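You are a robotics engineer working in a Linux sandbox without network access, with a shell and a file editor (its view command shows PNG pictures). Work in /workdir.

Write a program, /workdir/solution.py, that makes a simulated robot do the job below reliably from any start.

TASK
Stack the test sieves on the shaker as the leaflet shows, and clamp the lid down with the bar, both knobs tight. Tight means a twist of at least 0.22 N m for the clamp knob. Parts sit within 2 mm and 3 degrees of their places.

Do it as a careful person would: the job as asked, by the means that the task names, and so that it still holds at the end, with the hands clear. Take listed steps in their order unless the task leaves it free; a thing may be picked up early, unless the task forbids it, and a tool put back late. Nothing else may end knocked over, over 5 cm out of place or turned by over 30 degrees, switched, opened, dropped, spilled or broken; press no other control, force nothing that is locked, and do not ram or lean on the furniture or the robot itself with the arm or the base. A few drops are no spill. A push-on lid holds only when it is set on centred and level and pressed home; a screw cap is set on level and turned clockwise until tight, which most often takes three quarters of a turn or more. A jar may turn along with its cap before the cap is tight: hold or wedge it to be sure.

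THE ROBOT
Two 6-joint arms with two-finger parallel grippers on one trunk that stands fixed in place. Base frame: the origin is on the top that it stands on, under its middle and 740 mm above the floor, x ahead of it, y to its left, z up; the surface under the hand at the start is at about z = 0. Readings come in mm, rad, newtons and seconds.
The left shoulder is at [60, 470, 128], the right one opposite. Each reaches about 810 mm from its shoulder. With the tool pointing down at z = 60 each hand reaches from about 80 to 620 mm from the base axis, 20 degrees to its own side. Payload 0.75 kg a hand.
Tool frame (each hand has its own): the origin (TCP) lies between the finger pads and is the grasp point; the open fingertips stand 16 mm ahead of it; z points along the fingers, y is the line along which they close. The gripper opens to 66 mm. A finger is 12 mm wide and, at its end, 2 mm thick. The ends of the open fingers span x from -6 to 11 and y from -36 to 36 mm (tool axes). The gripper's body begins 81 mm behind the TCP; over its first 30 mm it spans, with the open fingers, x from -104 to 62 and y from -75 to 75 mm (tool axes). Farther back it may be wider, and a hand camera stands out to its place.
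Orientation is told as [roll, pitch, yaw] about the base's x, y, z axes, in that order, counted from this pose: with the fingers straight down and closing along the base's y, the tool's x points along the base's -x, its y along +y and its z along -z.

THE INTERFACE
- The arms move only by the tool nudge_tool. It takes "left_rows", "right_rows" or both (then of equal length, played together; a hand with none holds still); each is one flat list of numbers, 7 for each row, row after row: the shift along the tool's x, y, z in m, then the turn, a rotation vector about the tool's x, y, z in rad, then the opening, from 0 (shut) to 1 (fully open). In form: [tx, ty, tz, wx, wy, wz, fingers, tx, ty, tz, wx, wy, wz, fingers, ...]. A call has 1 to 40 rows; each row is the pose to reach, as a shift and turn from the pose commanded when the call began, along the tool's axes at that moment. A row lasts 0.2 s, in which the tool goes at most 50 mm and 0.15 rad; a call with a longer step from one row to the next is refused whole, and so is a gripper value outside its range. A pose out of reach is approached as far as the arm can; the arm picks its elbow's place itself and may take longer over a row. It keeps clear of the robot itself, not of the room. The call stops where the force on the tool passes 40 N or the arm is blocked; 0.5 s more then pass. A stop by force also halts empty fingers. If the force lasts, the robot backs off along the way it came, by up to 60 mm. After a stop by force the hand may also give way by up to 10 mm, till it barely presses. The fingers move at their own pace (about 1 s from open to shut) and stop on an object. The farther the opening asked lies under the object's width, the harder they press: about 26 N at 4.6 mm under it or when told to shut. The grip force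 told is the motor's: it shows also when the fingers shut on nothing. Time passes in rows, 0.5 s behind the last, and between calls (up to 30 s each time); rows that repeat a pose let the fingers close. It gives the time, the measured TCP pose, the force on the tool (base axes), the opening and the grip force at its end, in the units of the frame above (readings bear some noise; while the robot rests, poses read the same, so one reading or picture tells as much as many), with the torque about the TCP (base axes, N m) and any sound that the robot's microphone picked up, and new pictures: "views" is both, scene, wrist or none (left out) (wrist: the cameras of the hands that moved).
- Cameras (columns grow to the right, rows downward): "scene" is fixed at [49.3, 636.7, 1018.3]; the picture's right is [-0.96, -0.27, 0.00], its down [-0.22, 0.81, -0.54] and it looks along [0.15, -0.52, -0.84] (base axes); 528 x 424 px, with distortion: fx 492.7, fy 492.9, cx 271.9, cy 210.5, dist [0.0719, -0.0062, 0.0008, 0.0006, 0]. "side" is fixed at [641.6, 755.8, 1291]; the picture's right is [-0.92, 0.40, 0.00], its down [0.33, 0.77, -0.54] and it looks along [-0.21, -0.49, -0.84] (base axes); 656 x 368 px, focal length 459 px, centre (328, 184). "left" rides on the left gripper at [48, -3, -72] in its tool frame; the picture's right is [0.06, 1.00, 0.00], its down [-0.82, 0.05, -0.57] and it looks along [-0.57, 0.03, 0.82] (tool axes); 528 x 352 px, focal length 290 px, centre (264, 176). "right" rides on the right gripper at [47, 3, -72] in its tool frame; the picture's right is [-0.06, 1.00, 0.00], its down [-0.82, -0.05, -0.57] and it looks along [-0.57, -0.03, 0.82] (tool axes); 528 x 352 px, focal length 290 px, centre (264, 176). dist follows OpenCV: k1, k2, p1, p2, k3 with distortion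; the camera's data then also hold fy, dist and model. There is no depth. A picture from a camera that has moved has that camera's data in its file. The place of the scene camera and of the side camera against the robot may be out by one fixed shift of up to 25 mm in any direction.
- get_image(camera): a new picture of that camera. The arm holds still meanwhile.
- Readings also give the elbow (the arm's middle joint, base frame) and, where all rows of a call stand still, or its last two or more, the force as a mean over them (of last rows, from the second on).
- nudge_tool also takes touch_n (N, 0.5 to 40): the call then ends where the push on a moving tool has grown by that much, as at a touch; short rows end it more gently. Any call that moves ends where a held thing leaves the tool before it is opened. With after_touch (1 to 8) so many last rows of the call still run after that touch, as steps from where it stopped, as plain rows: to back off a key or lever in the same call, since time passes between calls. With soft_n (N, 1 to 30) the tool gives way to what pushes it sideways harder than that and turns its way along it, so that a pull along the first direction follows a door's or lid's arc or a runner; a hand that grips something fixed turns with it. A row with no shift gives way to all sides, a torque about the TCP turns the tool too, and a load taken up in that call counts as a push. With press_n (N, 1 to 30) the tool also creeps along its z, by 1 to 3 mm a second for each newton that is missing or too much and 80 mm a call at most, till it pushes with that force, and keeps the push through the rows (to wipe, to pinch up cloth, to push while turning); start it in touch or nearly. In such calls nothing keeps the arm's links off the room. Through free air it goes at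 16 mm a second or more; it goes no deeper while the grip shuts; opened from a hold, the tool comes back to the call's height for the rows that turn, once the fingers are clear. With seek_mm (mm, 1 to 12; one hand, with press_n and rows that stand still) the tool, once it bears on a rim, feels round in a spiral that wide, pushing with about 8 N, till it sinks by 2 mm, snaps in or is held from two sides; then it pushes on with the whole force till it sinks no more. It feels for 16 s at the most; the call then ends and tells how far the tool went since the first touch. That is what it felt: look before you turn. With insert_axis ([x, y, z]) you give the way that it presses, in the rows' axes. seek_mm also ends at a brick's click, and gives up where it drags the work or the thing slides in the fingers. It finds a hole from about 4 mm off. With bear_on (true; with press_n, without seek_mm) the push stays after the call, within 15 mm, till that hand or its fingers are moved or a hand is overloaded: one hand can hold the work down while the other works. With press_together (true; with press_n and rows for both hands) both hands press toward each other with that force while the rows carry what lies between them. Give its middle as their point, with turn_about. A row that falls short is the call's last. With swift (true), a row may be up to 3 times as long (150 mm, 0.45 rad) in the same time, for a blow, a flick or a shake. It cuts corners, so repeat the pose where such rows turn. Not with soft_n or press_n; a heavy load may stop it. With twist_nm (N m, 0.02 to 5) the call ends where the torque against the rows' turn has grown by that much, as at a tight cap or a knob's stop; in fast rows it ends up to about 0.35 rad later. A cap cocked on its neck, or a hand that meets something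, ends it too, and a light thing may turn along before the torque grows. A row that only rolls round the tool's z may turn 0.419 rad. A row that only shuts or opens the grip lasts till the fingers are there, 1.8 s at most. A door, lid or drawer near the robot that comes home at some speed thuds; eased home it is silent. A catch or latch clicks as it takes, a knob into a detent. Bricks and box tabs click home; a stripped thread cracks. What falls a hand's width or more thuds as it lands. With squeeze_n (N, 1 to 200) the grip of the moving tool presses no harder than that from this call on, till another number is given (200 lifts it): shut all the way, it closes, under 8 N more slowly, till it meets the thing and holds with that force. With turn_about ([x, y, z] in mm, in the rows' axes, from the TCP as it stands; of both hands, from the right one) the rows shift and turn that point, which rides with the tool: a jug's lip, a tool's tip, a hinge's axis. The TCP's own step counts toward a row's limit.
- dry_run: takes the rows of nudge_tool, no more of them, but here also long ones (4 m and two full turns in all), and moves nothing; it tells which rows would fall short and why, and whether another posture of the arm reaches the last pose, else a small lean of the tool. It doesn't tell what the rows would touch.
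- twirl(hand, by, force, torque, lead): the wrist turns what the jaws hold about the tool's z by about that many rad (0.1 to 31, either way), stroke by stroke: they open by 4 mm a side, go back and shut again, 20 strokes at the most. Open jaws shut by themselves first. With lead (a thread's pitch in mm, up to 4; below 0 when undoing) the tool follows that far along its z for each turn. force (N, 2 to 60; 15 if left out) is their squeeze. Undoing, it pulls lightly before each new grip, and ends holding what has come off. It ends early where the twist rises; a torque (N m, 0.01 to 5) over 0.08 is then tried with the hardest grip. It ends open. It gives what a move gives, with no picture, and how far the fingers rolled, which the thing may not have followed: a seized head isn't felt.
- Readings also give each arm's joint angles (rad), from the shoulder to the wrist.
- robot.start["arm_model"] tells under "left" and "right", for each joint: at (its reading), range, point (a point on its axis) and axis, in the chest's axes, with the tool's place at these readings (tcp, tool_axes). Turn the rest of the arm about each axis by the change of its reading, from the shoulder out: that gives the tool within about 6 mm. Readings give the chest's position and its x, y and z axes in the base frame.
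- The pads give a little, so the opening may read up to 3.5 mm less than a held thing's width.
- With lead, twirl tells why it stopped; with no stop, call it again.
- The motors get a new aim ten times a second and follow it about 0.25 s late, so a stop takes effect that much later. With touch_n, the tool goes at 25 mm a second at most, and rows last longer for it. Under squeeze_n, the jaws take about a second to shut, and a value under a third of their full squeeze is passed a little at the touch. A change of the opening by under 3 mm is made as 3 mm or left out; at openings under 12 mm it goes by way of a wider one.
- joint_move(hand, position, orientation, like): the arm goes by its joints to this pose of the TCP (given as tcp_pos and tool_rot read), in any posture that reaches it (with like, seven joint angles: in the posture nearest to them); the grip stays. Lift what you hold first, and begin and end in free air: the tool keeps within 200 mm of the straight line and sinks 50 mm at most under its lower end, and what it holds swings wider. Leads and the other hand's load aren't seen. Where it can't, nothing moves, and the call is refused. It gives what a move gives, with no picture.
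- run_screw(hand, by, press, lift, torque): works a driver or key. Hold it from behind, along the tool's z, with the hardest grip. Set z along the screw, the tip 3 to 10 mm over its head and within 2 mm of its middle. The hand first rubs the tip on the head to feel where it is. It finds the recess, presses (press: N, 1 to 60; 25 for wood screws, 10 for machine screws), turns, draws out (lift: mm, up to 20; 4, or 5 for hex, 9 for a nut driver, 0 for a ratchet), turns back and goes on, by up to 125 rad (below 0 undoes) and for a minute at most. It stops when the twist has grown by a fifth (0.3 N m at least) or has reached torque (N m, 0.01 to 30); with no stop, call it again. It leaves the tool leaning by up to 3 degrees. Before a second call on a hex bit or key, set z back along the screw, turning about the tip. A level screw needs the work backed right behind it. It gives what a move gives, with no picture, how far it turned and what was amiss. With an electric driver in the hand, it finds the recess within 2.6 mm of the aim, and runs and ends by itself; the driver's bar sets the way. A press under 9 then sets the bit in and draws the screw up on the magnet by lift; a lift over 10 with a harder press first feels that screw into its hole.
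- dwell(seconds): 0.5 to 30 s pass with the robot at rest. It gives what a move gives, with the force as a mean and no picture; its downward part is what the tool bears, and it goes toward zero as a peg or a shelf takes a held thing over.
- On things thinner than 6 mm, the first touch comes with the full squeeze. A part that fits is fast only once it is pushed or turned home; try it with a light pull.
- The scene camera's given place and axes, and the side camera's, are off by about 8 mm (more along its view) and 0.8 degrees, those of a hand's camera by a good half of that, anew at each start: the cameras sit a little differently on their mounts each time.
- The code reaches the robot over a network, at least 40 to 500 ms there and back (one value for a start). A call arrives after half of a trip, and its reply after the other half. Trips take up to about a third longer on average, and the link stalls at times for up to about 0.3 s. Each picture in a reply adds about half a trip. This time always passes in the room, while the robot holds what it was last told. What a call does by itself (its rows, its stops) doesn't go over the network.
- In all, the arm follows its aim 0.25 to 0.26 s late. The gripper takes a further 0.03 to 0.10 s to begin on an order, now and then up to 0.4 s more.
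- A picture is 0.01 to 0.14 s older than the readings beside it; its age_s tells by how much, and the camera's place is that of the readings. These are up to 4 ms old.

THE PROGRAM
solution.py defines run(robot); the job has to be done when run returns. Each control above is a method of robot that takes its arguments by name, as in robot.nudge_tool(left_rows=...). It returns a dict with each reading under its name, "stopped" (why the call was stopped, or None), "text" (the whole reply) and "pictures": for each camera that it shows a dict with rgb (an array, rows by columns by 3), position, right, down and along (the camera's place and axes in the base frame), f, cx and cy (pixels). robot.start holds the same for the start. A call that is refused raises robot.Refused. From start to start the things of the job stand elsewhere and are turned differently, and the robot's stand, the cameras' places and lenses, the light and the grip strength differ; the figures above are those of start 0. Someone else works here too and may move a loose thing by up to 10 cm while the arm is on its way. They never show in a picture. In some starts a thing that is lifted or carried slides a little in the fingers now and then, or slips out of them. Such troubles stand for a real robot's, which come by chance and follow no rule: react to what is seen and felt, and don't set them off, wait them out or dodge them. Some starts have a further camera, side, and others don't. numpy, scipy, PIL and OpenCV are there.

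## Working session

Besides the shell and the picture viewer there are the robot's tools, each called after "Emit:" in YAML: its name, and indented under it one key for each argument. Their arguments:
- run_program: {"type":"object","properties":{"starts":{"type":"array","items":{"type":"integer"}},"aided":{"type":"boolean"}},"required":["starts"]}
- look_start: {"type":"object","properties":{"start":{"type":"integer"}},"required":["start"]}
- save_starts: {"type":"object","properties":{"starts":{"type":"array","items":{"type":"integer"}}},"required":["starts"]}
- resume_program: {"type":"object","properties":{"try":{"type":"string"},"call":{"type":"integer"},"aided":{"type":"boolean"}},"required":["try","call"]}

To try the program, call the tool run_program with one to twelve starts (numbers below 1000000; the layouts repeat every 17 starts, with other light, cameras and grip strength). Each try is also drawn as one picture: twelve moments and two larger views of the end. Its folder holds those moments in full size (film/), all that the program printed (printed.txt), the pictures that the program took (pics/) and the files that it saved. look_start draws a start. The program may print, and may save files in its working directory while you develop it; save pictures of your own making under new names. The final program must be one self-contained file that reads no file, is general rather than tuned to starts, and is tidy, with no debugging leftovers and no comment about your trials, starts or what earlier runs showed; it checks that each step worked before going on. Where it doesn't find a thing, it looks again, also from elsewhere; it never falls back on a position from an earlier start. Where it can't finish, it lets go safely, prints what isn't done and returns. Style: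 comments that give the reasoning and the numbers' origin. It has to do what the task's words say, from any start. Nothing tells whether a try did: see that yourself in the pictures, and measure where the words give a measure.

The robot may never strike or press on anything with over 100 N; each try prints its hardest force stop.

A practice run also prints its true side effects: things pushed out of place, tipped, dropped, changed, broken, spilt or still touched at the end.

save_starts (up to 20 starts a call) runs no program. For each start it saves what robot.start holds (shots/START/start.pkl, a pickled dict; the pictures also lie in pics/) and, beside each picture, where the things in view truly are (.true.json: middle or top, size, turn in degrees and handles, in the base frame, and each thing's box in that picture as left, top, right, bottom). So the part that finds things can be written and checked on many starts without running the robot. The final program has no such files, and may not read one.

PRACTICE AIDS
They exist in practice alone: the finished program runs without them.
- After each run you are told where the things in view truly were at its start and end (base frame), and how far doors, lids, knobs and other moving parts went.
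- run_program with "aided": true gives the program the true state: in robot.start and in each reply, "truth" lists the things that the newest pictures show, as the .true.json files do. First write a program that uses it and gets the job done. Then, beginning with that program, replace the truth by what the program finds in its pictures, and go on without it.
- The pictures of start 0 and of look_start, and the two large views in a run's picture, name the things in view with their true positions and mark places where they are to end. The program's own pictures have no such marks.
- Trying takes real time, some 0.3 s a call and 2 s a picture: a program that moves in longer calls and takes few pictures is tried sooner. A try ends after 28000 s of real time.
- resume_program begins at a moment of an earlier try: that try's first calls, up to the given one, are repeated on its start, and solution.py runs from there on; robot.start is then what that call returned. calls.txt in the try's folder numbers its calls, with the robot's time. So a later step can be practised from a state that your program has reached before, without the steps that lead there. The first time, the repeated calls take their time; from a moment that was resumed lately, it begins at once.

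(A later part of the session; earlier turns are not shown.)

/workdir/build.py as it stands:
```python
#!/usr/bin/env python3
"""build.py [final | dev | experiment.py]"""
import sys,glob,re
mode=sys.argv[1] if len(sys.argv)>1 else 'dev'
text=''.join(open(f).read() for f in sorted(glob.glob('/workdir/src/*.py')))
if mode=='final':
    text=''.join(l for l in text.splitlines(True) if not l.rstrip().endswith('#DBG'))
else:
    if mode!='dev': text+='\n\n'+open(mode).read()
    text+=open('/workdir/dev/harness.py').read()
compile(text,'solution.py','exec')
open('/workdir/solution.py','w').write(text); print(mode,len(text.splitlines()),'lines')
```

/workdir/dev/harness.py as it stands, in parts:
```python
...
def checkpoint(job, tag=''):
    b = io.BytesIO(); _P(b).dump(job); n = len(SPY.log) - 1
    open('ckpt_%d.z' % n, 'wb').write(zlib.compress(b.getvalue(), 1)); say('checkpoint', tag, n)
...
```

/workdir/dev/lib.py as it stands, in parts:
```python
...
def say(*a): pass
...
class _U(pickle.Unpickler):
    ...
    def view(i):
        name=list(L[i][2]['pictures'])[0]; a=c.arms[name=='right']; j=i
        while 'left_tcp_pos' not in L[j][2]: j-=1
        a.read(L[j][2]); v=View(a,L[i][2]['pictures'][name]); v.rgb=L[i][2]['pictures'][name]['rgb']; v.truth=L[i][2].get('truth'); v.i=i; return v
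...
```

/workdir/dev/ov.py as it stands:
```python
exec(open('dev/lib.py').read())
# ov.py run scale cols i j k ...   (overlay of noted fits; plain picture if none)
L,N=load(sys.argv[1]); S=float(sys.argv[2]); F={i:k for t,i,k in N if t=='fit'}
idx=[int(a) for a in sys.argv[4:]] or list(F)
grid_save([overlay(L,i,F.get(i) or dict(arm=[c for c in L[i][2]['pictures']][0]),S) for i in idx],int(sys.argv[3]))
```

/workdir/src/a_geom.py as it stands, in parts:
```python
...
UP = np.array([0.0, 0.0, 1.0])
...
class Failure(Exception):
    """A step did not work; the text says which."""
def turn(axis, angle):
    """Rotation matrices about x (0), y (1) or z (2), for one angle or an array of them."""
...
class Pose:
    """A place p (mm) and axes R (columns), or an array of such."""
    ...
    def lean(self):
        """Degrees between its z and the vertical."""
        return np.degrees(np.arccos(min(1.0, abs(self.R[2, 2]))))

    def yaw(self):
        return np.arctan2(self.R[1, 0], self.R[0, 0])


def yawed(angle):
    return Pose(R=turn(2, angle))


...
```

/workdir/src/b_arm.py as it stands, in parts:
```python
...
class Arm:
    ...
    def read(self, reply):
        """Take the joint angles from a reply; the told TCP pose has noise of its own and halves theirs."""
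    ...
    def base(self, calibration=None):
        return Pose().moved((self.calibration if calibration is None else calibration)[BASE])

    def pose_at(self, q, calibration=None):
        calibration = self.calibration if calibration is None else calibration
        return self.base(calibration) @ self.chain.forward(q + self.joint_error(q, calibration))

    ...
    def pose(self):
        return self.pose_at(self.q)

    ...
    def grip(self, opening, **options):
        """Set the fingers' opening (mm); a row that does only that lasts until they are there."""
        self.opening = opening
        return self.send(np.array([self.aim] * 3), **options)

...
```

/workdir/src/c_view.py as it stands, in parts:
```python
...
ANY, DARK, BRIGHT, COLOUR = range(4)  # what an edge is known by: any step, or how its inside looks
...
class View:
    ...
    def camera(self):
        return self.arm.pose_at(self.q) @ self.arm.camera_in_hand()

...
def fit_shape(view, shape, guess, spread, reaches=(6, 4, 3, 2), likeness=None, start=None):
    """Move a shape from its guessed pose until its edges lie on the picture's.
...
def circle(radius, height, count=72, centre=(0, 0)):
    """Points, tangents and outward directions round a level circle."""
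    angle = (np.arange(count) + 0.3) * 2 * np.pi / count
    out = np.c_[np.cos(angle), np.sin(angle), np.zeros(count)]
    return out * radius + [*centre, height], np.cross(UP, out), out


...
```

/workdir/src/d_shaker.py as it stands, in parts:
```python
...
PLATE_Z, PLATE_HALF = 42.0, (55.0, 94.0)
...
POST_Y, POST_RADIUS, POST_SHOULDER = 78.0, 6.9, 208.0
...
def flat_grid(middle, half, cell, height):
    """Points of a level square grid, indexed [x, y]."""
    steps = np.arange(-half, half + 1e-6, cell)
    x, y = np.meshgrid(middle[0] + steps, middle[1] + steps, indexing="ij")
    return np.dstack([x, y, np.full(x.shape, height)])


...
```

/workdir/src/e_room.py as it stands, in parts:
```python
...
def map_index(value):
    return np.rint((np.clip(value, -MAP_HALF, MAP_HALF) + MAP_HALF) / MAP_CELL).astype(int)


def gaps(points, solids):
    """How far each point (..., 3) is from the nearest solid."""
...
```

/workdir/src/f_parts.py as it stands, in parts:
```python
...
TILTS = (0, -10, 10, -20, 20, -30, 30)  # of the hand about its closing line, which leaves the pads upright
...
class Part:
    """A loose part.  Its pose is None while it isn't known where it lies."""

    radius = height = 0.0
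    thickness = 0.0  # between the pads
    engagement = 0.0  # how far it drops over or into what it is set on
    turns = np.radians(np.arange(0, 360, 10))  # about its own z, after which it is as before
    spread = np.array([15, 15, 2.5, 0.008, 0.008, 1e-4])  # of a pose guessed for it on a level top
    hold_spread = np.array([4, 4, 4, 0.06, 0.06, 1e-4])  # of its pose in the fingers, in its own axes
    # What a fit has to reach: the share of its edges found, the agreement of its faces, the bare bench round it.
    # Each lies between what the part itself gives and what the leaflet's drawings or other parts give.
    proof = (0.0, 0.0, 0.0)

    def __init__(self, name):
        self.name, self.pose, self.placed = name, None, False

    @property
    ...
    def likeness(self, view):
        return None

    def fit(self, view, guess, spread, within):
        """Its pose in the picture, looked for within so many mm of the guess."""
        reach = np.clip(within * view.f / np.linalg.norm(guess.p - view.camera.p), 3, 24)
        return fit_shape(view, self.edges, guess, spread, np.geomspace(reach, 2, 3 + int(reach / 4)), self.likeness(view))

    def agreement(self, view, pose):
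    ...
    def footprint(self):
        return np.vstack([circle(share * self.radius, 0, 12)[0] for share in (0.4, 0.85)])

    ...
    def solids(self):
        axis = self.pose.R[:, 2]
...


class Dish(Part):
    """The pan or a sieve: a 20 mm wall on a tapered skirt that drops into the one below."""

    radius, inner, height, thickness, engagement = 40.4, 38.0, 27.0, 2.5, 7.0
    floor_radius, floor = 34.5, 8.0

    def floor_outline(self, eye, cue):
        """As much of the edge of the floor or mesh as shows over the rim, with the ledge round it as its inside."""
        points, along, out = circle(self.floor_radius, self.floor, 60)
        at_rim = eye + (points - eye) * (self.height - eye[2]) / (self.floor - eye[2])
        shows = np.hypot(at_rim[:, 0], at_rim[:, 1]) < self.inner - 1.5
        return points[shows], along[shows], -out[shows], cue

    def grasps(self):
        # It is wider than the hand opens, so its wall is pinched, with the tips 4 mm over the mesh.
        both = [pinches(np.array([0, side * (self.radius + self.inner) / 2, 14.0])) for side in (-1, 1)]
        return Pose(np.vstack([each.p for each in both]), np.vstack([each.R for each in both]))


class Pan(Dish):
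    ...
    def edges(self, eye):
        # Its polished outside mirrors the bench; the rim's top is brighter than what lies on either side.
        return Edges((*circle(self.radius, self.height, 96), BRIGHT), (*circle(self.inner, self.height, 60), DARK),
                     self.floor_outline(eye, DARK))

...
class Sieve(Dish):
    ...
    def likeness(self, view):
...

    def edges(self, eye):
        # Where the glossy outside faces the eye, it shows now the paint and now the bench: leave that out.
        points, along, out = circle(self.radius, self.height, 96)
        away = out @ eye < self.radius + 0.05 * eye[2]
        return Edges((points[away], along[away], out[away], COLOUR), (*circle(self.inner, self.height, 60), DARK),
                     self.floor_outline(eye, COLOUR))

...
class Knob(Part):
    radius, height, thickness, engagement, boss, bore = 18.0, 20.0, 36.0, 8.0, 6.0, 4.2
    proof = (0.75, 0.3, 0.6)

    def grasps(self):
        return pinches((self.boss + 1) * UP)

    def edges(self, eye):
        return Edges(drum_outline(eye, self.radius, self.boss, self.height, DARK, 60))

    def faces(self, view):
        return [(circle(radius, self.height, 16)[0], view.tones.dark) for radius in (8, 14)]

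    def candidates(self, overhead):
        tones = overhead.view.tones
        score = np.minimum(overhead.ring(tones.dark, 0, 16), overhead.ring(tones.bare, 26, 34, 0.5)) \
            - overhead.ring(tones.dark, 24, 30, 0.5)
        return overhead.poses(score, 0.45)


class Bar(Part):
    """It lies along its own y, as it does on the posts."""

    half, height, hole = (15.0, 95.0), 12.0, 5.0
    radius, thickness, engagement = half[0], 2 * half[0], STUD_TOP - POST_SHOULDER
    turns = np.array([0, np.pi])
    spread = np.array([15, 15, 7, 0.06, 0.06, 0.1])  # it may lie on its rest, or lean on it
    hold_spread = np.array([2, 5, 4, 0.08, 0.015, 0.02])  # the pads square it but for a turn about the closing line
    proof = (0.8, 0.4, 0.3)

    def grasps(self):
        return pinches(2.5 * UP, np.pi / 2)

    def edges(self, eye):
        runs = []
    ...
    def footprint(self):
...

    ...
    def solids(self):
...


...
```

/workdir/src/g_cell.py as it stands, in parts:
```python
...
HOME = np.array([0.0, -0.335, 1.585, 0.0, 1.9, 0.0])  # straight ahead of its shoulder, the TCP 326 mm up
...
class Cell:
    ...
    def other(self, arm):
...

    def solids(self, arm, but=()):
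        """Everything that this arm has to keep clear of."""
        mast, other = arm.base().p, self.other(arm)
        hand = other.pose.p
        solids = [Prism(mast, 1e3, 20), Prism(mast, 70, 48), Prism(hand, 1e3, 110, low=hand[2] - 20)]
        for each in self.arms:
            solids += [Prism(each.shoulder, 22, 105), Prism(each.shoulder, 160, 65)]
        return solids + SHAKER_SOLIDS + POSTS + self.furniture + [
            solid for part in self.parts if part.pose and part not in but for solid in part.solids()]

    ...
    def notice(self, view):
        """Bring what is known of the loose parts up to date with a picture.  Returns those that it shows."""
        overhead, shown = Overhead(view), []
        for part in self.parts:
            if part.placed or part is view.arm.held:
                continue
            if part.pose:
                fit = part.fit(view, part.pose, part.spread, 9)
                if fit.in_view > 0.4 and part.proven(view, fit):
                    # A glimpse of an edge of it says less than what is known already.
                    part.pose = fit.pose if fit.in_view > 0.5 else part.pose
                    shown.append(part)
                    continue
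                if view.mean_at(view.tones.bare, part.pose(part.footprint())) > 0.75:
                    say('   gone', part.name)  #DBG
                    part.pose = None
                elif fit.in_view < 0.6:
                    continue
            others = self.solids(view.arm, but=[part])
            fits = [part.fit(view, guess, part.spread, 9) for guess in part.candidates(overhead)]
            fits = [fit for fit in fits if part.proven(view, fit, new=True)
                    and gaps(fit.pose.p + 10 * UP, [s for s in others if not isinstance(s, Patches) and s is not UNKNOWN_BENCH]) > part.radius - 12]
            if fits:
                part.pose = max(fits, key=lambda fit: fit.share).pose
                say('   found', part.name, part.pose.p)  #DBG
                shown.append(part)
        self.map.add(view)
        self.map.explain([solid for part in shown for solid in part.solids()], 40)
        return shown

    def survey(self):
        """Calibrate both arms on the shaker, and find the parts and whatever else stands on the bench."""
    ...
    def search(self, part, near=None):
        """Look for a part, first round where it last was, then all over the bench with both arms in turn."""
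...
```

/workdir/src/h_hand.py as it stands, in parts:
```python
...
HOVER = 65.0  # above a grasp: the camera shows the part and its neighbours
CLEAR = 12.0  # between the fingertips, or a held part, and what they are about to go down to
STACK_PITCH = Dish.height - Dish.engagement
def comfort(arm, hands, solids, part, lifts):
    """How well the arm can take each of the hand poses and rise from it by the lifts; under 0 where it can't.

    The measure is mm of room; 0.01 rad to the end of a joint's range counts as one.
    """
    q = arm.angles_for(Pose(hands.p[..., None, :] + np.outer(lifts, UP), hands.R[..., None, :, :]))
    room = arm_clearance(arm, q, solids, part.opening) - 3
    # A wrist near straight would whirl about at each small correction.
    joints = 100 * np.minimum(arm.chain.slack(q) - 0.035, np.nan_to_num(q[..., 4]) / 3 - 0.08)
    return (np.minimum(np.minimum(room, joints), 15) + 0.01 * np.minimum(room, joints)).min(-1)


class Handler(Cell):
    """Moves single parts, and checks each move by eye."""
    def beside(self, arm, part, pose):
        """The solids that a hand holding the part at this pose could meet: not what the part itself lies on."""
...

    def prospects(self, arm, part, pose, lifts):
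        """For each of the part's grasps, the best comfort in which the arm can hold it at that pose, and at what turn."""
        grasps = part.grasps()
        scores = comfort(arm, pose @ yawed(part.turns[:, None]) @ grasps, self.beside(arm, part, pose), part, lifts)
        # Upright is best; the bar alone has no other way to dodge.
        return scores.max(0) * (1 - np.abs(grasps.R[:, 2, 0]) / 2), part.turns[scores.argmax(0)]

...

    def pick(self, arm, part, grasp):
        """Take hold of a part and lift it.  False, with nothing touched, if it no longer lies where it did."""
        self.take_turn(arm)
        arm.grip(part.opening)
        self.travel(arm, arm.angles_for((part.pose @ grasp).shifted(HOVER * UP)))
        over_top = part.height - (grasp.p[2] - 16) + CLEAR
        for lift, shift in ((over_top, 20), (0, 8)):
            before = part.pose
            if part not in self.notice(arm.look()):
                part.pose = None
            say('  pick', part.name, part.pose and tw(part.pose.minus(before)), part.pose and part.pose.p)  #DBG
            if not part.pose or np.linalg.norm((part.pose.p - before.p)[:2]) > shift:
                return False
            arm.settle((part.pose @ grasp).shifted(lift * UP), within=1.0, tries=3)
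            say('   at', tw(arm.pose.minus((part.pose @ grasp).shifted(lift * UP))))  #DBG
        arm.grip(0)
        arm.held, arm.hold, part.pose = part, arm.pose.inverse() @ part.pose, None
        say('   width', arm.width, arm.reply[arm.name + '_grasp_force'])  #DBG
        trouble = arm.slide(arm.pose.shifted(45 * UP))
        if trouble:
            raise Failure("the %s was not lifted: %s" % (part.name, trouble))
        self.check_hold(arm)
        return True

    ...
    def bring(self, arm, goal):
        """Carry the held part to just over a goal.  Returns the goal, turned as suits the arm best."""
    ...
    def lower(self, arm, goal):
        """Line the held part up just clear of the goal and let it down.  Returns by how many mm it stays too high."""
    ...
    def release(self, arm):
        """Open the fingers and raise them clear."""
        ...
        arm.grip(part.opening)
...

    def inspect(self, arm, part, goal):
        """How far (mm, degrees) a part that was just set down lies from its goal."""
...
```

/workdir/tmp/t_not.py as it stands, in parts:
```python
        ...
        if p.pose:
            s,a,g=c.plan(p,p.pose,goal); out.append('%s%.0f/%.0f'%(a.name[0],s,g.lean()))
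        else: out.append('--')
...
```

View /workdir/tmp/a.png

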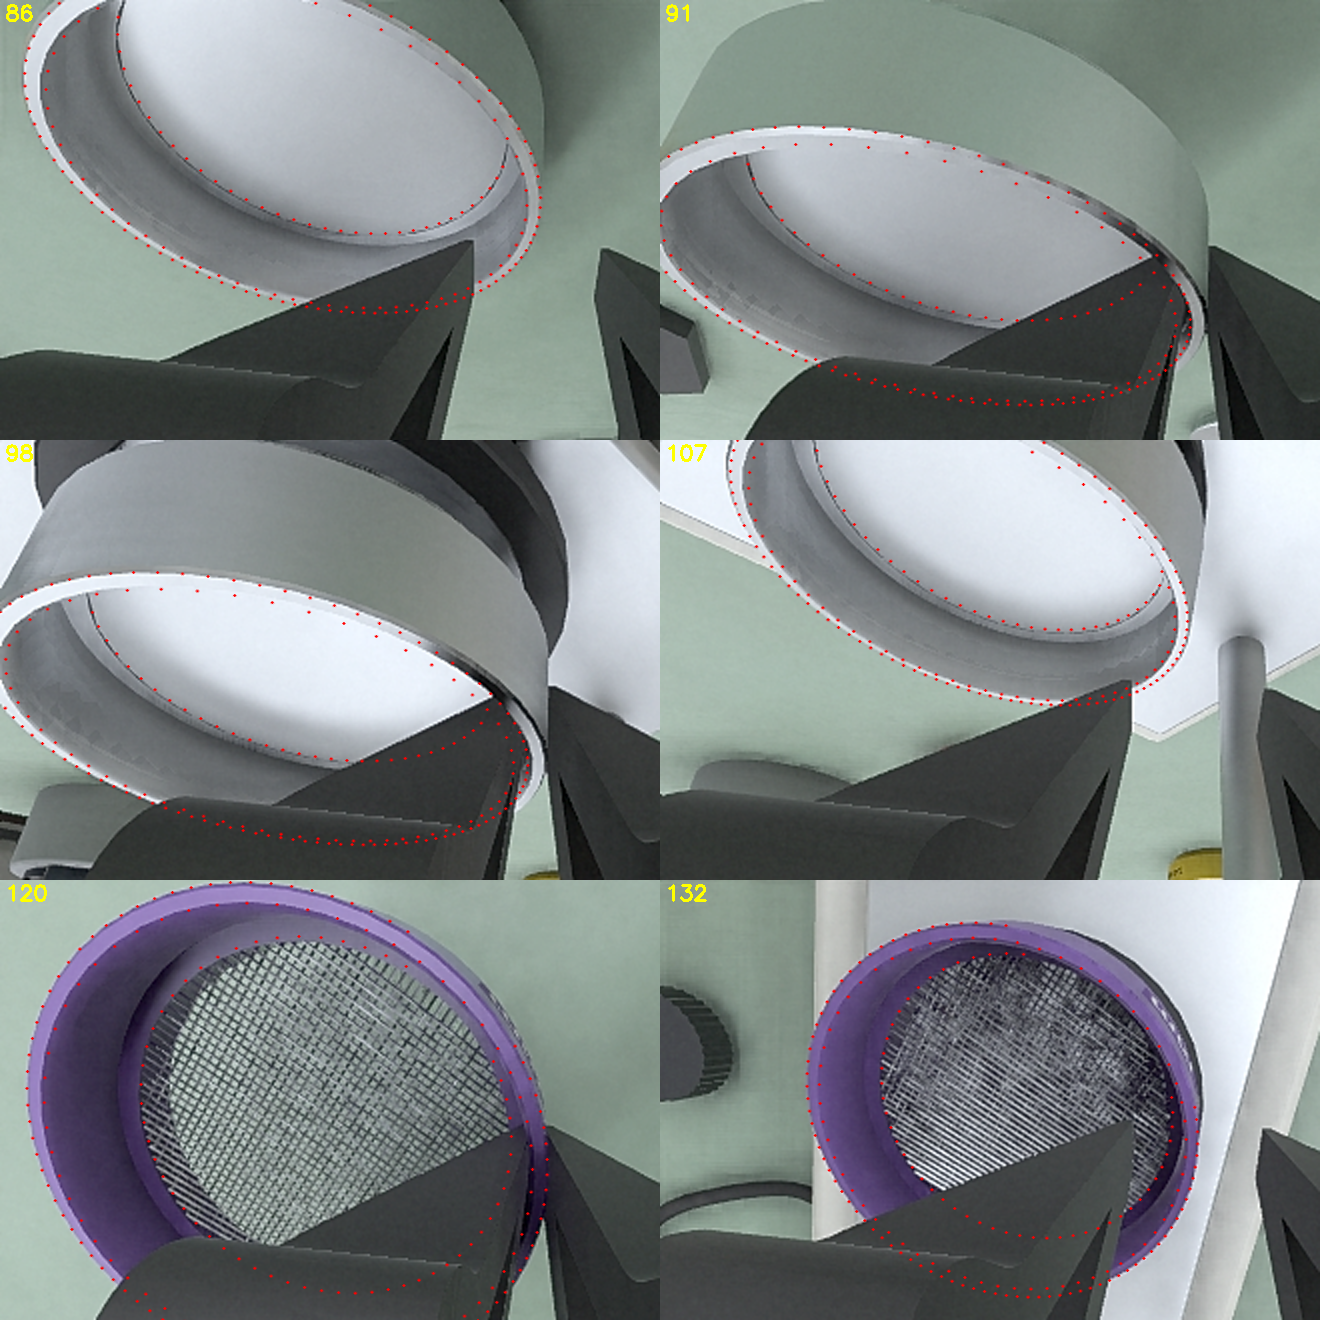

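```bash
cd /workdir; python - <<'E'
def sub(f,a,b,c=1):
    s=open(f).read(); assert a in s,(f,a); open(f,'w').write(s.replace(a,b,c))
f='src/f_parts.py'
sub(f,"(*circle(self.radius, self.height, 96), BRIGHT)","(*circle(self.radius, self.height - 0.4, 96), BRIGHT)")
sub(f,"points, along, out = circle(self.radius, self.height, 96)\n        away","points, along, out = circle(self.radius, self.height - 0.4, 96)\n        away")
sub(f,"40.4, 38.0, 27.0, 2.5, 7.0","40.4, 38.1, 27.0, 2.5, 7.0")
sub(f,'''    def fit(self, view, guess, spread, within):
        """Its pose in the picture, looked for within so many mm of the guess."""
        reach = np.clip(within * view.f / np.linalg.norm(guess.p - view.camera.p), 3, 24)
        return fit_shape(view, self.edges, guess, spread, np.geomspace(reach, 2, 3 + int(reach / 4)), self.likeness(view))
''','''    def fit(self, view, guess, spread, within, start=None):
        """Its pose in the picture, looked for within so many mm of the guess, or of another start."""
        reach = np.clip(within * view.f / np.linalg.norm(guess.p - view.camera.p), 3, 24)
        return fit_shape(view, self.edges, guess, spread, np.geomspace(reach, 2, 3 + int(reach / 4)), self.likeness(view), start)

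    def refit(self, view):
        """Its pose on the bench in a new picture.  Heights from afar are vague, so they are not carried over."""
        lying = Pose(self.pose.p * [1, 1, 0] + self.lies_at * UP, turn(2, self.pose.yaw()))
        return self.fit(view, lying, self.spread, 9, self.pose)
''')
sub(f,"    spread = np.array([15, 15, 2.5, 0.008, 0.008, 1e-4])  # of a pose guessed for it on a level top\n","    lies_at, spread = 0.0, np.array([15, 15, 1.5, 0.006, 0.006, 1e-4])  # its height on the bench; that pose's doubt\n")
sub(f,"    spread = np.array([15, 15, 7, 0.06, 0.06, 0.1])  # it may","    lies_at, spread = 7.0, np.array([15, 15, 7, 0.06, 0.06, 0.1])  # it may")
f='src/g_cell.py'
sub(f,"fit = part.fit(view, part.pose, part.spread, 9)","fit = part.refit(view)")
sub(f,'''        mast, other = arm.base().p, self.other(arm)
        hand = other.pose.p
''','''        mast, hand = arm.base().p, self.other(arm).pose_at(HOME).p
''')
sub(f,'''        """Everything that this arm has to keep clear of."""''','''        """Everything that this arm has to keep clear of while the other one is parked."""''')
f='src/h_hand.py'
s=open(f).read()
a=s.index('    def prospects('); b=s.index('    def pick(')
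s=s[:a]+'''    def prospects(self, arm, part, pose, lift):
        """For each of the part's grasps, the best comfort in which the arm can hold it at that pose, and at what turn."""
        hands = pose @ yawed(part.turns[:, None]) @ part.grasps()
        scores = comfort(arm, hands, self.beside(arm, part, pose), part, (0, lift))
        return scores.max(0), part.turns[scores.argmax(0)]

    def plan(self, part, goal):
        """The next move that brings a part toward its goal: the arm, its grasp in the part's frame, and where to.

        Where no arm reaches both places well with one grasp, the part is first set down on the bench in between.
        """
        grasps = part.grasps()
        # A tilt costs comfort, twice as much if it lowers the camera toward the part's own level.
        tilt = np.resize(TILTS, len(grasps.p))
        cost = np.abs(tilt) * np.where(tilt < 0, 0.3, 0.15)
        last_cost = cost + part.needs_upright * np.abs(tilt)

        def rated(first, second, cost):
            least = np.minimum(first, second)
            return np.where(least > 0, least + 10 - cost, -1)

        taking, turns = zip(*(self.prospects(arm, part, part.pose, HOVER) for arm in self.arms))
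        setting = [self.prospects(arm, part, goal, part.engagement + CLEAR + 10)[0] for arm in self.arms]
        scores, target = rated(taking, setting, last_cost), goal
        best = scores.max()
        if best < 12:
            for spot in self.free_spots(part):
                between = [self.prospects(arm, part, spot, HOVER)[0] for arm in self.arms]
                first = rated(taking, between, cost)
                score = min(first.max(), rated(between, setting, last_cost).max()) * (0.5 if best > 0 else 1)
                if score > max(best, 0) and (target is goal or score > relayed):
                    scores, target, relayed = first, spot, score
        if scores.max() <= 0:
            raise Failure("neither arm can bring the %s to its place" % part.name)
        side, index = np.unravel_index(scores.argmax(), scores.shape)
        say('PLAN', part.name, best, scores.max(), self.arms[side].name, 'tilt', tilt[index], 'to', target.p)  #DBG
        return self.arms[side], yawed(turns[side][index]) @ grasps[index], target

    def free_spots(self, part):
        """Poses on bare bench with room round them, the ones nearest to both arms."""
        spots = flat_grid((0, 0), 400, 25, 0).reshape(-1, 3)
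        yaws = np.radians(np.arange(0, 180, 30)) if part is self.bar else np.zeros(1)
        poses = Pose(np.repeat(spots, len(yaws), 0), turn(2, np.tile(yaws, len(spots))))
        under = poses(part.footprint())
        bare = self.map.bare[map_index(under[..., 0]), map_index(under[..., 1])].min(1) > 0.5
        poses = poses[bare & (gaps(under + 5 * UP, self.solids(self.arms[0], but=[part])).min(1) > 25)]
        far = np.max([np.linalg.norm(poses.p - arm.shoulder, axis=1) for arm in self.arms], 0)
        return [poses[index] for index in np.argsort(far)[:60 * len(yaws)]]

'''+s[b:]
open(f,'w').write(s)
sub('src/f_parts.py',"    turns = np.radians(np.arange(0, 360, 10))","    needs_upright = False  # whether the hand has to be in line with it at its goal\n    turns = np.radians(np.arange(0, 360, 10))")
sub('src/f_parts.py',"    proof = (0.75, 0.3, 0.6)\n","    needs_upright, proof = True, (0.75, 0.3, 0.6)\n")
s=open('tmp/t_not.py').read()
s=s.replace('''s,a,g=c.plan(p,p.pose,goal); out.append('%s%.0f/%.0f'%(a.name[0],s,g.lean()))''','''o=''
            for leg in range(3):
                try: a,g,t=c.plan(p,goal)
                except Failure: o+='FAIL'; break
                o+='%s%.0f'%(a.name[0],np.degrees(np.arcsin(g.R[2,0])))
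                if t is goal: break
                p.pose=t; o+='(%d,%d)'%tuple(t.p[:2])
            out.append(o)''')
open('tmp/t_not.py','w').write(s)
E
python tmp/t_not.py 14
```

```text
011_start0 6 ['pan:7', 'purp:7', 'yell:6', 'blue:9', 'red :7', 'gree:8', 'oran:6', 'lid:7', 'bar:8', 'knob:6', 'knob:8']
       ['r10', 'l10', 'r20', 'l10', 'r20', 'l0', 'r10', 'r20', 'r30', 'l-20(-125,-125)r0', 'l0'] 1.1
012_start1 6 ['pan:7', 'purp:7', 'yell:8', 'blue:6', 'red :8', 'gree:6', 'oran:5', 'lid:6', 'bar:7', 'knob:5', 'knob:4']
       ['r10', 'r30', 'r30', 'l-10', 'r0', 'l10', 'l20', 'r10', 'r10', 'l-10(-125,25)r0', 'l10'] 1.1
012_start2 6 ['pan:4', 'purp:1', 'yell:6', 'blue:3', 'red :1', 'gree:2', 'oran:0', 'lid:0', 'bar:8', 'knob:1', 'knob:1']
       ['l10', 'l10', 'r20', 'l10', 'r0', 'l10', 'l30', 'r30', 'r30', 'l-10(-125,-50)r0', 'l20(-125,75)l0'] 2.0
012_start3 5 ['pan:6', 'purp:7', 'yell:6', 'blue:3', 'red :6', 'gree:5', 'oran:6', 'lid:5', 'bar:6', 'knob:4', 'knob:4']
       ['l30', 'l30', 'l30', 'l10', 'r0(-75,-175)l0', 'l0', 'l0', 'r0(-75,-175)l10', 'r30(-150,-150)l30', 'l10', 'l20(-75,-175)l0'] 4.3
011_start4 6 ['pan:7', 'purp:7', 'yell:7', 'blue:8', 'red :8', 'gree:8', 'oran:7', 'lid:7', 'bar:10', 'knob:9', 'knob:8']
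       ['r10', 'r10', 'r30', 'l20', 'l20', 'l20', 'l30', 'r0', 'r10', 'l-10(-125,0)r0', 'r20(-150,-25)r20'] 2.6
012_start5 4 ['pan:5', 'purp:4', 'yell:5', 'blue:4', 'red :5', 'gree:3', 'oran:5', 'lid:6', 'bar:6', 'knob:6', 'knob:5']
       ['r10', 'l10', 'r10', 'l10', 'r0', 'l30', 'r30', 'r20', 'l30', 'l-10(-125,-75)r0', 'l10(-125,75)l0'] 1.8
012_start6 7 ['pan:6', 'purp:7', 'yell:6', 'blue:6', 'red :8', 'gree:6', 'oran:5', 'lid:6', 'bar:5', 'knob:7', 'knob:6']
       ['l10', 'l30', 'r20', 'l10', 'l20', 'l0', 'l30', 'r0(-75,-225)l20', 'r10(-125,-225)l30', 'l10', 'l20(-75,-175)l0'] 4.3
012_start7 5 ['pan:1', 'purp:4', 'yell:3', 'blue:1', 'red :2', 'gree:3', 'oran:2', 'lid:2', 'bar:1', 'knob:3', 'knob:1']
       ['l30', 'l10', 'r20', 'l10', 'l30', 'l20', 'l0', 'r0(-75,-175)l10', 'r30(-150,-150)l30', 'l10', 'l20(-75,-175)l0'] 4.5
012_start8 7 ['pan:5', 'purp:6', 'yell:4', 'blue:4', 'red :5', 'gree:4', 'oran:5', 'lid:4', 'bar:6', 'knob:4', 'knob:5']
       ['r10', 'l30', 'r10', 'l10', 'r20', 'l20', 'l20', 'r30', 'r10', 'l10(150,50)r20(-125,-50)r-10', 'r20(125,50)l0'] 5.0
012_start9 6 ['pan:8', 'purp:9', 'yell:8', 'blue:9', 'red :9', 'gree:9', 'oran:7', 'lid:7', 'bar:10', 'knob:8', 'knob:7']
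       ['r20', 'l10', 'l20', 'l10', 'r30(150,-75)l30', 'l30', 'l30', 'r20(25,-200)l20', 'r10(-50,-175)l0', 'l10', 'l0'] 5.0
012_start10 6 ['pan:3', 'purp:1', 'yell:1', 'blue:2', 'red :2', 'gree:3', 'oran:2', 'lid:1', 'bar:0', 'knob:1', 'knob:--']
       ['l0', 'l30', 'r20', 'l10', 'r0(-75,-175)l0', 'l0', 'l20', 'r0(-75,-175)l10', 'r10(-125,-225)l30', 'l10', '--'] 4.9
012_start11 6 ['pan:3', 'purp:2', 'yell:2', 'blue:1', 'red :3', 'gree:2', 'oran:1', 'lid:2', 'bar:2', 'knob:2', 'knob:2']
       ['l30', 'l10', 'r20', 'l10', 'l0', 'l0', 'l0', 'r30', 'FAIL', 'r10(0,-200)l10', 'l20(0,-200)l10'] 7.0
012_start13 6 ['pan:1', 'purp:5', 'yell:0', 'blue:3', 'red :1', 'gree:2', 'oran:4', 'lid:2', 'bar:3', 'knob:1', 'knob:3']
       ['l20', 'l10', 'r20', 'l10', 'l20', 'l10', 'l0', 'l20', 'r20(-150,-150)l30', 'l10', 'l20(-75,-175)l0'] 4.7
012_start16 3 ['pan:6', 'purp:8', 'yell:5', 'blue:7', 'red :8', 'gree:7', 'oran:6', 'lid:5', 'bar:12', 'knob:8', 'knob:8']
       ['l30', 'l10', 'l30', 'l10', 'l0', 'l20', 'l0', 'r0(-75,-175)l10', 'r10(-50,-175)l0', 'l10', 'l0'] 2.2
```

```bash
cd /workdir; python - <<'E'
def sub(f,a,b,c=1):
    s=open(f).read(); assert a in s,(f,a); open(f,'w').write(s.replace(a,b,c))
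f='src/h_hand.py'
sub(f,"np.minimum(room, joints), 15)","np.minimum(room, joints), 10)")
sub(f,"np.where(tilt < 0, 0.3, 0.15)","np.where(tilt < 0, 0.3, 0.2)")
sub(f,"if best < 12:","if best < 10:")
sub(f,"        arm.grip(0)\n","        arm.grip(0)\n        if part is not self.bar:  # which may leave its rest behind\n            self.map.bare[gaps(self.map.grid, part.solids()) < 15] = 1\n")
E
cat > dev/e5.py <<'E'
def mount(c, part, goal, stop=False):
    last = None
    for attempt in range(7):
        if not part.pose: c.search(part, last)
        last = part.pose.p
        arm, grasp, target = c.plan(part, goal)
        if not c.pick(arm, part, grasp): continue
        at = c.bring(arm, target)
        if target is goal and stop: return arm, at
        if part is c.bar: checkpoint((c, arm, at), 'bar over')
        c.lower(arm, at); c.release(arm); c.inspect(arm, part, at)
        if target is goal:
            part.pose, part.placed = at, True
            return
def run(robot):
    c = Handler(robot); c.survey(); checkpoint(c, 'survey')
    for k, part in enumerate(c.dishes + [c.lid]):
        mount(c, part, Pose([0, 0, PLATE_Z + k * STACK_PITCH]))
    checkpoint(c, 'lid')
    mount(c, c.bar, Pose([0, 0, POST_SHOULDER]))
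    checkpoint(c, 'bar')
    knob = max(c.knobs, key=lambda k: k.pose.p[1])
    arm, at = mount(c, knob, Pose([0, POST_Y, POST_SHOULDER + 12]), True)
    checkpoint((c, arm, at), 'knob over')
E
./build.py dev/e5.py; cat > dev/say.sh <<'E'
#!/bin/bash
awk '/checkpoint survey/{f=1} f||/Traceback|!!/' /workdir/runs/$1*/say.txt | grep -v '^\[[0-9]*\]       ' | sed 's/  */ /g; s/\[ /[/g; s/ \]/]/g' | cut -c1-170
E
chmod +x dev/say.sh
```

```text
dev/e5.py 1643 lines
```

Emit:
run_program:
  starts: [0,6]
  aided: true

```text
start 0: the program ran to its end; ended at 742 s after 292 calls; force stops 0; side effects: sv bar is still touched; picture: runs/014_start0/film.png
truly, at the start (base frame, mm): sieve pan middle [235.0, -206.0, 14.0], turned 29.0 degrees; test sieve middle [119.0, 222.0, 14.0], turned -82.0 degrees; test sieve middle [91.0, -292.0, 14.0], turned -44.0 degrees; test sieve middle [502.0, 436.0, 14.0], turned 64.0 degrees; test sieve middle [120.0, -78.0, 14.0], turned 91.0 degrees; test sieve middle [331.0, 388.0, 14.0], turned 166.0 degrees; test sieve middle [486.0, -55.0, 14.0], turned -175.0 degrees; sieve lid middle [444.0, -384.0, 13.0], turned -140.0 degrees; clamp bar middle [428.0, -215.0, 20.0], turned -105.0 degrees; clamp knob middle [460.0, 38.0, 10.0], turned 22.0 degrees; clamp knob middle [288.0, 201.0, 10.0], turned -38.0 degrees; bar rest middle [428.0, -215.0, 7.0], turned -105.0 degrees
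truly, at the end (base frame, mm): sieve pan middle [328.0, 20.0, 56.0], turned -157.0 degrees; test sieve middle [328.0, 20.0, 76.0], turned 93.0 degrees; test sieve middle [328.0, 20.0, 96.0], turned -136.0 degrees; test sieve middle [328.0, 20.0, 116.0], turned -45.0 degrees; test sieve middle [327.0, 20.0, 136.0], turned -56.0 degrees; test sieve middle [327.0, 20.0, 156.0], turned 1.0 degrees; test sieve middle [326.0, 20.0, 180.0], turned -174.0 degrees; sieve lid middle [327.0, 20.0, 199.0], turned 99.0 degrees; clamp bar middle [427.0, -215.0, 60.0], turned -105.0 degrees; clamp knob middle [460.0, 38.0, 10.0], turned 22.0 degrees; clamp knob middle [288.0, 201.0, 10.0], turned -38.0 degrees; bar rest middle [428.0, -215.0, 7.0], turned -105.0 degrees; leaflet middle [662.0, 28.0, 133.0], turned -93.0 degrees; sealed pellet jar middle [658.0, -540.0, 63.0], turned -85.0 degrees
n
    _run(spy)
    ~~~~^^^^^
  File "solution.py", line 1584, in run
    mount(c, c.bar, Pose([0, 0, POST_SHOULDER]))
    ~~~~~^^^^^^^^^^^^^^^^^^^^^^^^^^^^^^^^^^^^^^^
  File "solution.py", line 1572, in mount
    at = c.bring(arm, target)
  File "solution.py", line 1536, in bring
    self.travel(arm, arm.angles_for(goal.shifted(lift * UP) @ arm.hold.inverse()))
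    ~~~~~~~~~~~^^^^^^^^^^^^^^^^^^^^^^^^^^^^^^^^^^^^^^^^^^^^^^^^^^^^^^^^^^^^^^^^^^^
  File "solution.py", line 1242, in travel
    raise Failure("no free way for the %s arm" % arm.name)
<run_path>.Failure: no free way for the right arm

start 6: the program ran to its end; ended at 302 s after 109 calls; force stops 0; side effects: sv pan is still touched; picture: runs/014_start6/film.png
truly, at the start (base frame, mm): sieve pan middle [326.0, -92.0, 14.0], turned -7.0 degrees; test sieve middle [121.0, 187.0, 14.0], turned -135.0 degrees; test sieve middle [283.0, -346.0, 14.0], turned -19.0 degrees; test sieve middle [469.0, 453.0, 14.0], turned -65.0 degrees; test sieve middle [190.0, -34.0, 14.0], turned 72.0 degrees; test sieve middle [268.0, 366.0, 14.0], turned 76.0 degrees; test sieve middle [482.0, 36.0, 14.0], turned -11.0 degrees; sieve lid middle [319.0, -211.0, 13.0], turned -81.0 degrees; clamp bar middle [519.0, -221.0, 9.0], turned -42.0 degrees; clamp knob middle [457.0, 554.0, 10.0], turned 4.0 degrees; clamp knob middle [169.0, 318.0, 10.0], turned 83.0 degrees; bar rest middle [478.0, -172.0, 7.0], turned -99.0 degrees
truly, at the end (base frame, mm): sieve pan middle [326.0, -95.0, 48.0], turned -10.0 degrees; test sieve middle [121.0, 187.0, 14.0], turned -135.0 degrees; test sieve middle [283.0, -346.0, 14.0], turned -19.0 degrees; test sieve middle [469.0, 453.0, 14.0], turned -65.0 degrees; test sieve middle [190.0, -34.0, 14.0], turned 72.0 degrees; test sieve middle [268.0, 366.0, 14.0], turned 76.0 degrees; test sieve middle [482.0, 36.0, 14.0], turned -11.0 degrees; sieve lid middle [319.0, -211.0, 13.0], turned -81.0 degrees; clamp bar middle [519.0, -221.0, 9.0], turned -42.0 degrees; clamp knob middle [457.0, 554.0, 10.0], turned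 4.0 degrees; clamp knob middle [169.0, 318.0, 10.0], turned 83.0 degrees; bar rest middle [478.0, -172.0, 7.0], turned -99.0 degrees; leaflet middle [646.0, 122.0, 133.0], turned -91.0 degrees; sealed pellet jar middle [638.0, -540.0, 63.0], turned -84.0 degrees; sealed pellet jar middle [658.0, -440.0, 63.0], turned -85.0 degrees
~~~^^^^^
  File "solution.py", line 1582, in run
    mount(c, part, Pose([0, 0, PLATE_Z + k * STACK_PITCH]))
    ~~~~~^^^^^^^^^^^^^^^^^^^^^^^^^^^^^^^^^^^^^^^^^^^^^^^^^^
  File "solution.py", line 1572, in mount
    at = c.bring(arm, target)
  File "solution.py", line 1536, in bring
    self.travel(arm, arm.angles_for(goal.shifted(lift * UP) @ arm.hold.inverse()))
    ~~~~~~~~~~~^^^^^^^^^^^^^^^^^^^^^^^^^^^^^^^^^^^^^^^^^^^^^^^^^^^^^^^^^^^^^^^^^^^
  File "solution.py", line 1242, in travel
    raise Failure("no free way for the %s arm" % arm.name)
<run_path>.Failure: no free way for the left arm
```

```bash
cd /workdir; dev/say.sh 014_start0 | grep -v '^ ' ; dev/say.sh 014_start6 | head -14
```

```text
[78] checkpoint survey 78
[78] PLAN pan 20.12 20.12 right tilt 0 to [0. 0. 42.]
[83] pick pan [1.27 -0.38 -0.07 0.08 0.06 0.] [-92.24 -227.3 -1.3]
[86] at [0.35 0.08 0.66 0.08 -0.03 0.09]
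[87] pick pan None None
[92] found pan [-129.97 -191.21 -1.4]
[92] PLAN pan 20.12 20.12 right tilt 0 to [0. 0. 42.]
[96] pick pan [0.19 -1.5 -0.28 0.05 -0.09 0.] [-129.78 -192.71 -1.68]
[97] at [0.94 0.13 0.46 -0.04 -0.16 0.26]
[98] pick pan [-0.25 -0.13 0.76 -0.02 0.17 0.] [-130.02 -192.84 -0.93]
[99] at [0.96 0.02 -0.03 0.06 -0.2 -0.3]
[100] width 2.5 25.9
[102] hold pan w 2.5 change [-0.89 1.6 -0.35 1.62 0.55 0.] share 0.55 iv 0.38 ag 0.56
[102] bring 10.12 [1.14 0.68 1.07 -0.01 1.35 -0.62]
[107] hold pan w 2.0 change [0.07 -0. -0.18 -1.91 -0.8 -0.] share 0.48 iv 0.38 ag 0.65
[109] over [0.47 0.03 10.62 -0.01 0.07 -0.24]
[110] down [0.73 1.71 1.88 0.47 -0.27 0.45]
[113] inspect pan [-0.64 0.98 -0.92 0.57 -0.07 -0.] share 0.65 iv 0.67 ag 0.82
[113] PLAN purple sieve 20.12 20.12 left tilt 0 to [0. 0. 62.]
[118] pick purple sieve [0.59 -1.66 0.25 -0.27 0.19 -0.] [-210.56 200.86 -2.2]
[121] at [0.67 0.7 -0.55 0.1 0.06 0.14]
[122] pick purple sieve [0.56 0.14 1.1 0.07 -0.12 -0.] [-209.99 201. -1.1]
[123] at [0.25 -0.16 1.52 -0.07 -0.02 -0.17]
[124] width 2.5 26.1
[126] hold purple sieve w 2.5 change [-2.89 -0.05 -3.81 -2.56 -2.36 0.] share 0.79 iv 0.48 ag 0.71
[126] bring 10.16 [1.08 0.51 1.28 0.07 1.3 2.86]
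[129] hold purple sieve w 2.5 change [3.77 2.58 4.15 2.21 0.7 -0.] share 0.77 iv 0.46 ag 0.95
[131] over [0.22 0.33 11. 0.15 -0.02 -0.01]
[132] down [0.01 -0.56 2.9 -0.17 -0.05 -0.04]
[135] inspect purple sieve [-0.65 -1.67 0.76 -3.7 1.41 -0.] share 0.52 iv 0.64 ag 0.78
[135] PLAN yellow sieve 14.6 14.6 right tilt 20 to [0. 0. 82.]
[141] pick yellow sieve [1.03 0.55 1.48 -0.08 -0.04 -0.] [-236.99 -313.09 -0.94]
[142] at [0.1 0.82 0.63 0.1 -0.39 0.02]
[143] pick yellow sieve [0.01 0.22 0.29 -0.07 -0.04 -0.] [-236.97 -312.86 -0.65]
[144] at [0.53 0.74 0.68 0.02 -0.28 -0.08]
[145] width 2.2 26.0
[147] hold yellow sieve w 2.2 change [-1.43 1.7 1.67 -0.11 0.54 -0.] share 0.77 iv 0.5 ag 0.94
[147] bring 8.63 [0.95 0.67 1. 0.22 1.23 2.28]
[150] hold yellow sieve w 2.2 change [0.04 -0.61 -0.96 -0.42 -0.52 0.] share 0.76 iv 0.51 ag 0.94
[154] over [0.21 -0.53 11.24 -0.09 0.04 -0.19]
[155] down [0.22 -0.2 1.87 0.17 -0.17 -0.01]
[158] inspect yellow sieve [0.46 0.06 -0.96 -0.88 0.3 -0.] share 0.75 iv 0.7 ag 1.0
[158] PLAN blue sieve 20.12 20.12 left tilt 0 to [0. 0. 102.]
[164] pick blue sieve [-3.28 -2.14 -1.12 0.13 -0.1 -0.] [172.13 416.87 -3.26]
[166] at [-0.11 -0.83 1.08 -0.09 -0.15 0.03]
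[167] pick blue sieve [0.14 0.25 0.31 -0.09 0.04 -0.] [172.26 417.12 -2.95]
[169] at [-0.04 0.83 -0.28 0.15 -0.07 0.07]
[170] width 2.7 26.8
[172] hold blue sieve w 2.5 change [2.06 1. 0.66 0.62 -3.06 0.] share 0.52 iv 0.43 ag 0.58
[172] bring 10.1 [1.08 0.58 1.03 0.06 1.57 2.85]
[178] hold blue sieve w 2.0 change [1.84 -0.24 0.52 -1.36 1.29 0.] share 0.76 iv 0.43 ag 1.0
[184] over [0.17 0.57 10.51 0.03 -0.03 0.12]
[185] down [-0.67 0.58 1.04 -0.02 0.15 -0.03]
[188] inspect blue sieve [-0.58 1.08 -1.89 -0.39 1.14 -0.] share 0.84 iv 0.64 ag 1.0
[188] PLAN red sieve 11.92 11.92 right tilt 20 to [0. 0. 122.]
[193] pick red sieve [0.55 1.29 0.35 0.19 0.01 0.] [-208.11 -97.4 -1.43]
[194] at [-0.83 0.24 2.03 -0.04 -0.39 0.29]
[195] pick red sieve [0.17 -0.67 0.34 -0.05 -0.03 -0.] [-207.94 -98.06 -1.09]
[196] at [-0.09 0.18 1.16 0.06 -0.26 -0.05]
[197] width 2.9 25.8
[199] hold red sieve w 2.9 change [-3.07 -0.93 -0.09 -0.72 -0.05 0.] share 0.7 iv 0.4 ag 0.88
[199] bring 7.78 [1.22 0.56 1.05 -0.22 1.22 -2.6]
[203] hold red sieve w 2.9 change [0.2 0.44 -0.72 0.54 -0.8 -0.] share 0.73 iv 0.41 ag 0.92
[205] over [0.07 0.19 10.48 -0.07 -0.07 -0.01]
[206] down [-0.01 0.23 4.64 0.04 -0.07 0.04]
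[209] inspect red sieve [0.15 -1.56 -1.39 -1.02 0.49 0.] share 0.88 iv 0.69 ag 1.0
[209] PLAN green sieve 20.21 20.21 left tilt 0 to [0. 0. 142.]
[214] pick green sieve [0.34 -0.03 0.23 -0.13 -0.18 0.] [1.01 369.5 -2.49]
[215] at [0.78 -0.53 1.31 -0.19 -0.12 0.11]
[216] pick green sieve [0.46 -0.35 0.38 0.04 0.06 0.] [1.47 369.15 -2.11]
[217] at [0.46 0.1 0.03 -0.05 0.04 0.03]
[218] width 1.8 25.6
[220] hold green sieve w 1.8 change [-0.91 -0.58 -0.18 0.9 -2.49 -0.] share 0.49 iv 0.45 ag 0.79
[220] bring 10.21 [1.08 0.49 1.04 0.04 1.6 -0.63]
[226] hold green sieve w 1.8 change [-0.44 -0.08 -0.8 0.37 1.33 -0.] share 0.69 iv 0.44 ag 0.81
[230] over [-0.52 0.12 10.59 0.05 0.08 -0.16]
[231] down [-0.34 -0.27 4.61 -0.4 -0.16 -0.11]
[234] inspect green sieve [-3.27 0.8 2.75 2.22 7.12 -0.] share 0.81 iv 0.68 ag 1.0
[234] PLAN orange sieve 18.92 18.92 right tilt 0 to [0. 0. 162.]
[239] pick orange sieve [2.17 0.57 0.16 0.01 0.04 -0.] [158.89 -76.08 -1.21]
[241] at [-0.07 0.99 -0.29 0.26 0.15 -0.13]
[242] pick orange sieve [0.17 0.07 1.07 -0.04 0.16 -0.] [159.06 -76.02 -0.14]
[243] at [0.05 -0.02 -0.05 -0.11 -0.03 -0.02]
[244] width 1.8 25.8
[246] hold orange sieve w 1.8 change [1.82 1.13 -2.23 -3.38 0.72 -0.] share 0.52 iv 0.29 ag 0.0
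[246] bring 10.15 [1.11 0.55 0.89 -0.01 1.62 1.98]
[251] hold orange sieve w 1.6 change [0.1 0.04 -3.86 -0.66 -0.98 0.] share 0.58 iv 0.33 ag 0.61
[253] over [-0.39 -0.09 10.07 -0.23 0.08 -0.07]
[254] down [0.19 0.5 5.24 0.58 -0.38 0.2]
[257] inspect orange sieve [-2.74 -0.74 3.11 -0.43 4.77 0.] share 0.7 iv 0.6 ag 1.0
[257] PLAN lid 16.18 16.18 right tilt 20 to [0. 0. 182.]
[261] pick lid [0.23 0.1 -0.88 -0.06 -0.08 -0.] [117.35 -404.65 -1.31]
[262] at [-0.09 0.31 -0.18 0.48 0.21 0.1]
[263] pick lid [-0.07 -0.11 0.9 -0.03 -0.1 0.] [117.28 -404.76 -0.41]
[266] at [-0.52 -0.08 -0.15 0.16 0.2 0.06]
[267] width 22.9 26.1
[269] hold lid w 22.9 change [-0.21 0.13 -0.26 -0.27 -0.37 0.] share 1.0 iv 0.6 ag 0.99
[269] bring 10.19 [1.05 0.47 1. 0.09 1.31 2.77]
[274] hold lid w 22.9 change [0.11 0.19 0.2 0.28 -0.2 0.] share 0.88 iv 0.61 ag 0.79
[277] over [-0.06 0.51 11.74 0.13 -0.13 0.1]
[278] down [-0.73 -0.12 7.61 0.79 -0.26 -0.16]
[281] inspect lid [-2.25 -0.16 3.57 0.4 4.98 0.] share 0.87 iv 0.8 ag 1.0
[281] checkpoint lid 281
[281] PLAN bar 15.77 15.77 right tilt 20 to [0. 0. 208.]
[286] pick bar [-3.35 1.88 8.64 -1.52 -0.19 -0.41] [100.72 -234.28 14.03]
[287] at [-0.34 0.53 1.02 0.2 0.11 -0.1]
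[288] pick bar [0.14 0.05 -0.24 0.06 0.09 0.02] [100.85 -234.23 13.78]
[289] at [0.18 0.73 0.51 0.15 -0.03 0.01]
[290] width 29.5 26.1
[292] hold bar w 29.5 change [0.11 -0. -0.05 -0.11 0. -0.03] share 1.0 iv 0.36 ag 0.99
[292] bring 9.87 [1.02 0.52 0.87 0.15 1.43 2.59]
[292] Traceback (most recent call last):
<run_path>.Failure: no free way for the right arm

[292] cpu 22.83 time None
[82] checkpoint survey 82
[82] PLAN pan 18.11 18.11 left tilt 10 to [0. 0. 42.]
[87] pick pan [-0.01 -1.31 2.38 0.17 0.37 -0.] [-2.11 -211.77 -0.91]
[90] at [1.47 0.42 0.66 -0.01 -0.09 0.02]
[91] pick pan None None
[96] found pan [-1.62 -211.48 -1.85]
[96] PLAN pan 17.4 17.4 left tilt 10 to [0. 0. 42.]
[102] pick pan [-0.37 -0.52 1.51 0.09 0.21 -0.] [-2. -212. -0.34]
[103] at [-0.15 -0.13 0.59 -0. 0.2 -0.22]
[104] pick pan [0.11 0.25 0.94 -0.05 -0.18 0.] [-1.89 -211.76 0.6]
[106] at [0.79 0.4 0.54 0.07 -0.05 0.02]
[107] width 1.8 24.2
[109] hold pan w 1.8 change [3.01 -2.03 -4.08 0.32 -5.29 0.] share 0.81 iv 0.25 ag 0.0
[109] bring 10.14 [0.93 0.5 1.36 -0.18 1.4 -0.31]
```

```bash
cd /workdir; python dev/ov.py 014_start0 0.9 3 102 107 126 129 135 172 178 220 226 246 251 199
```

```text
(no output)
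```

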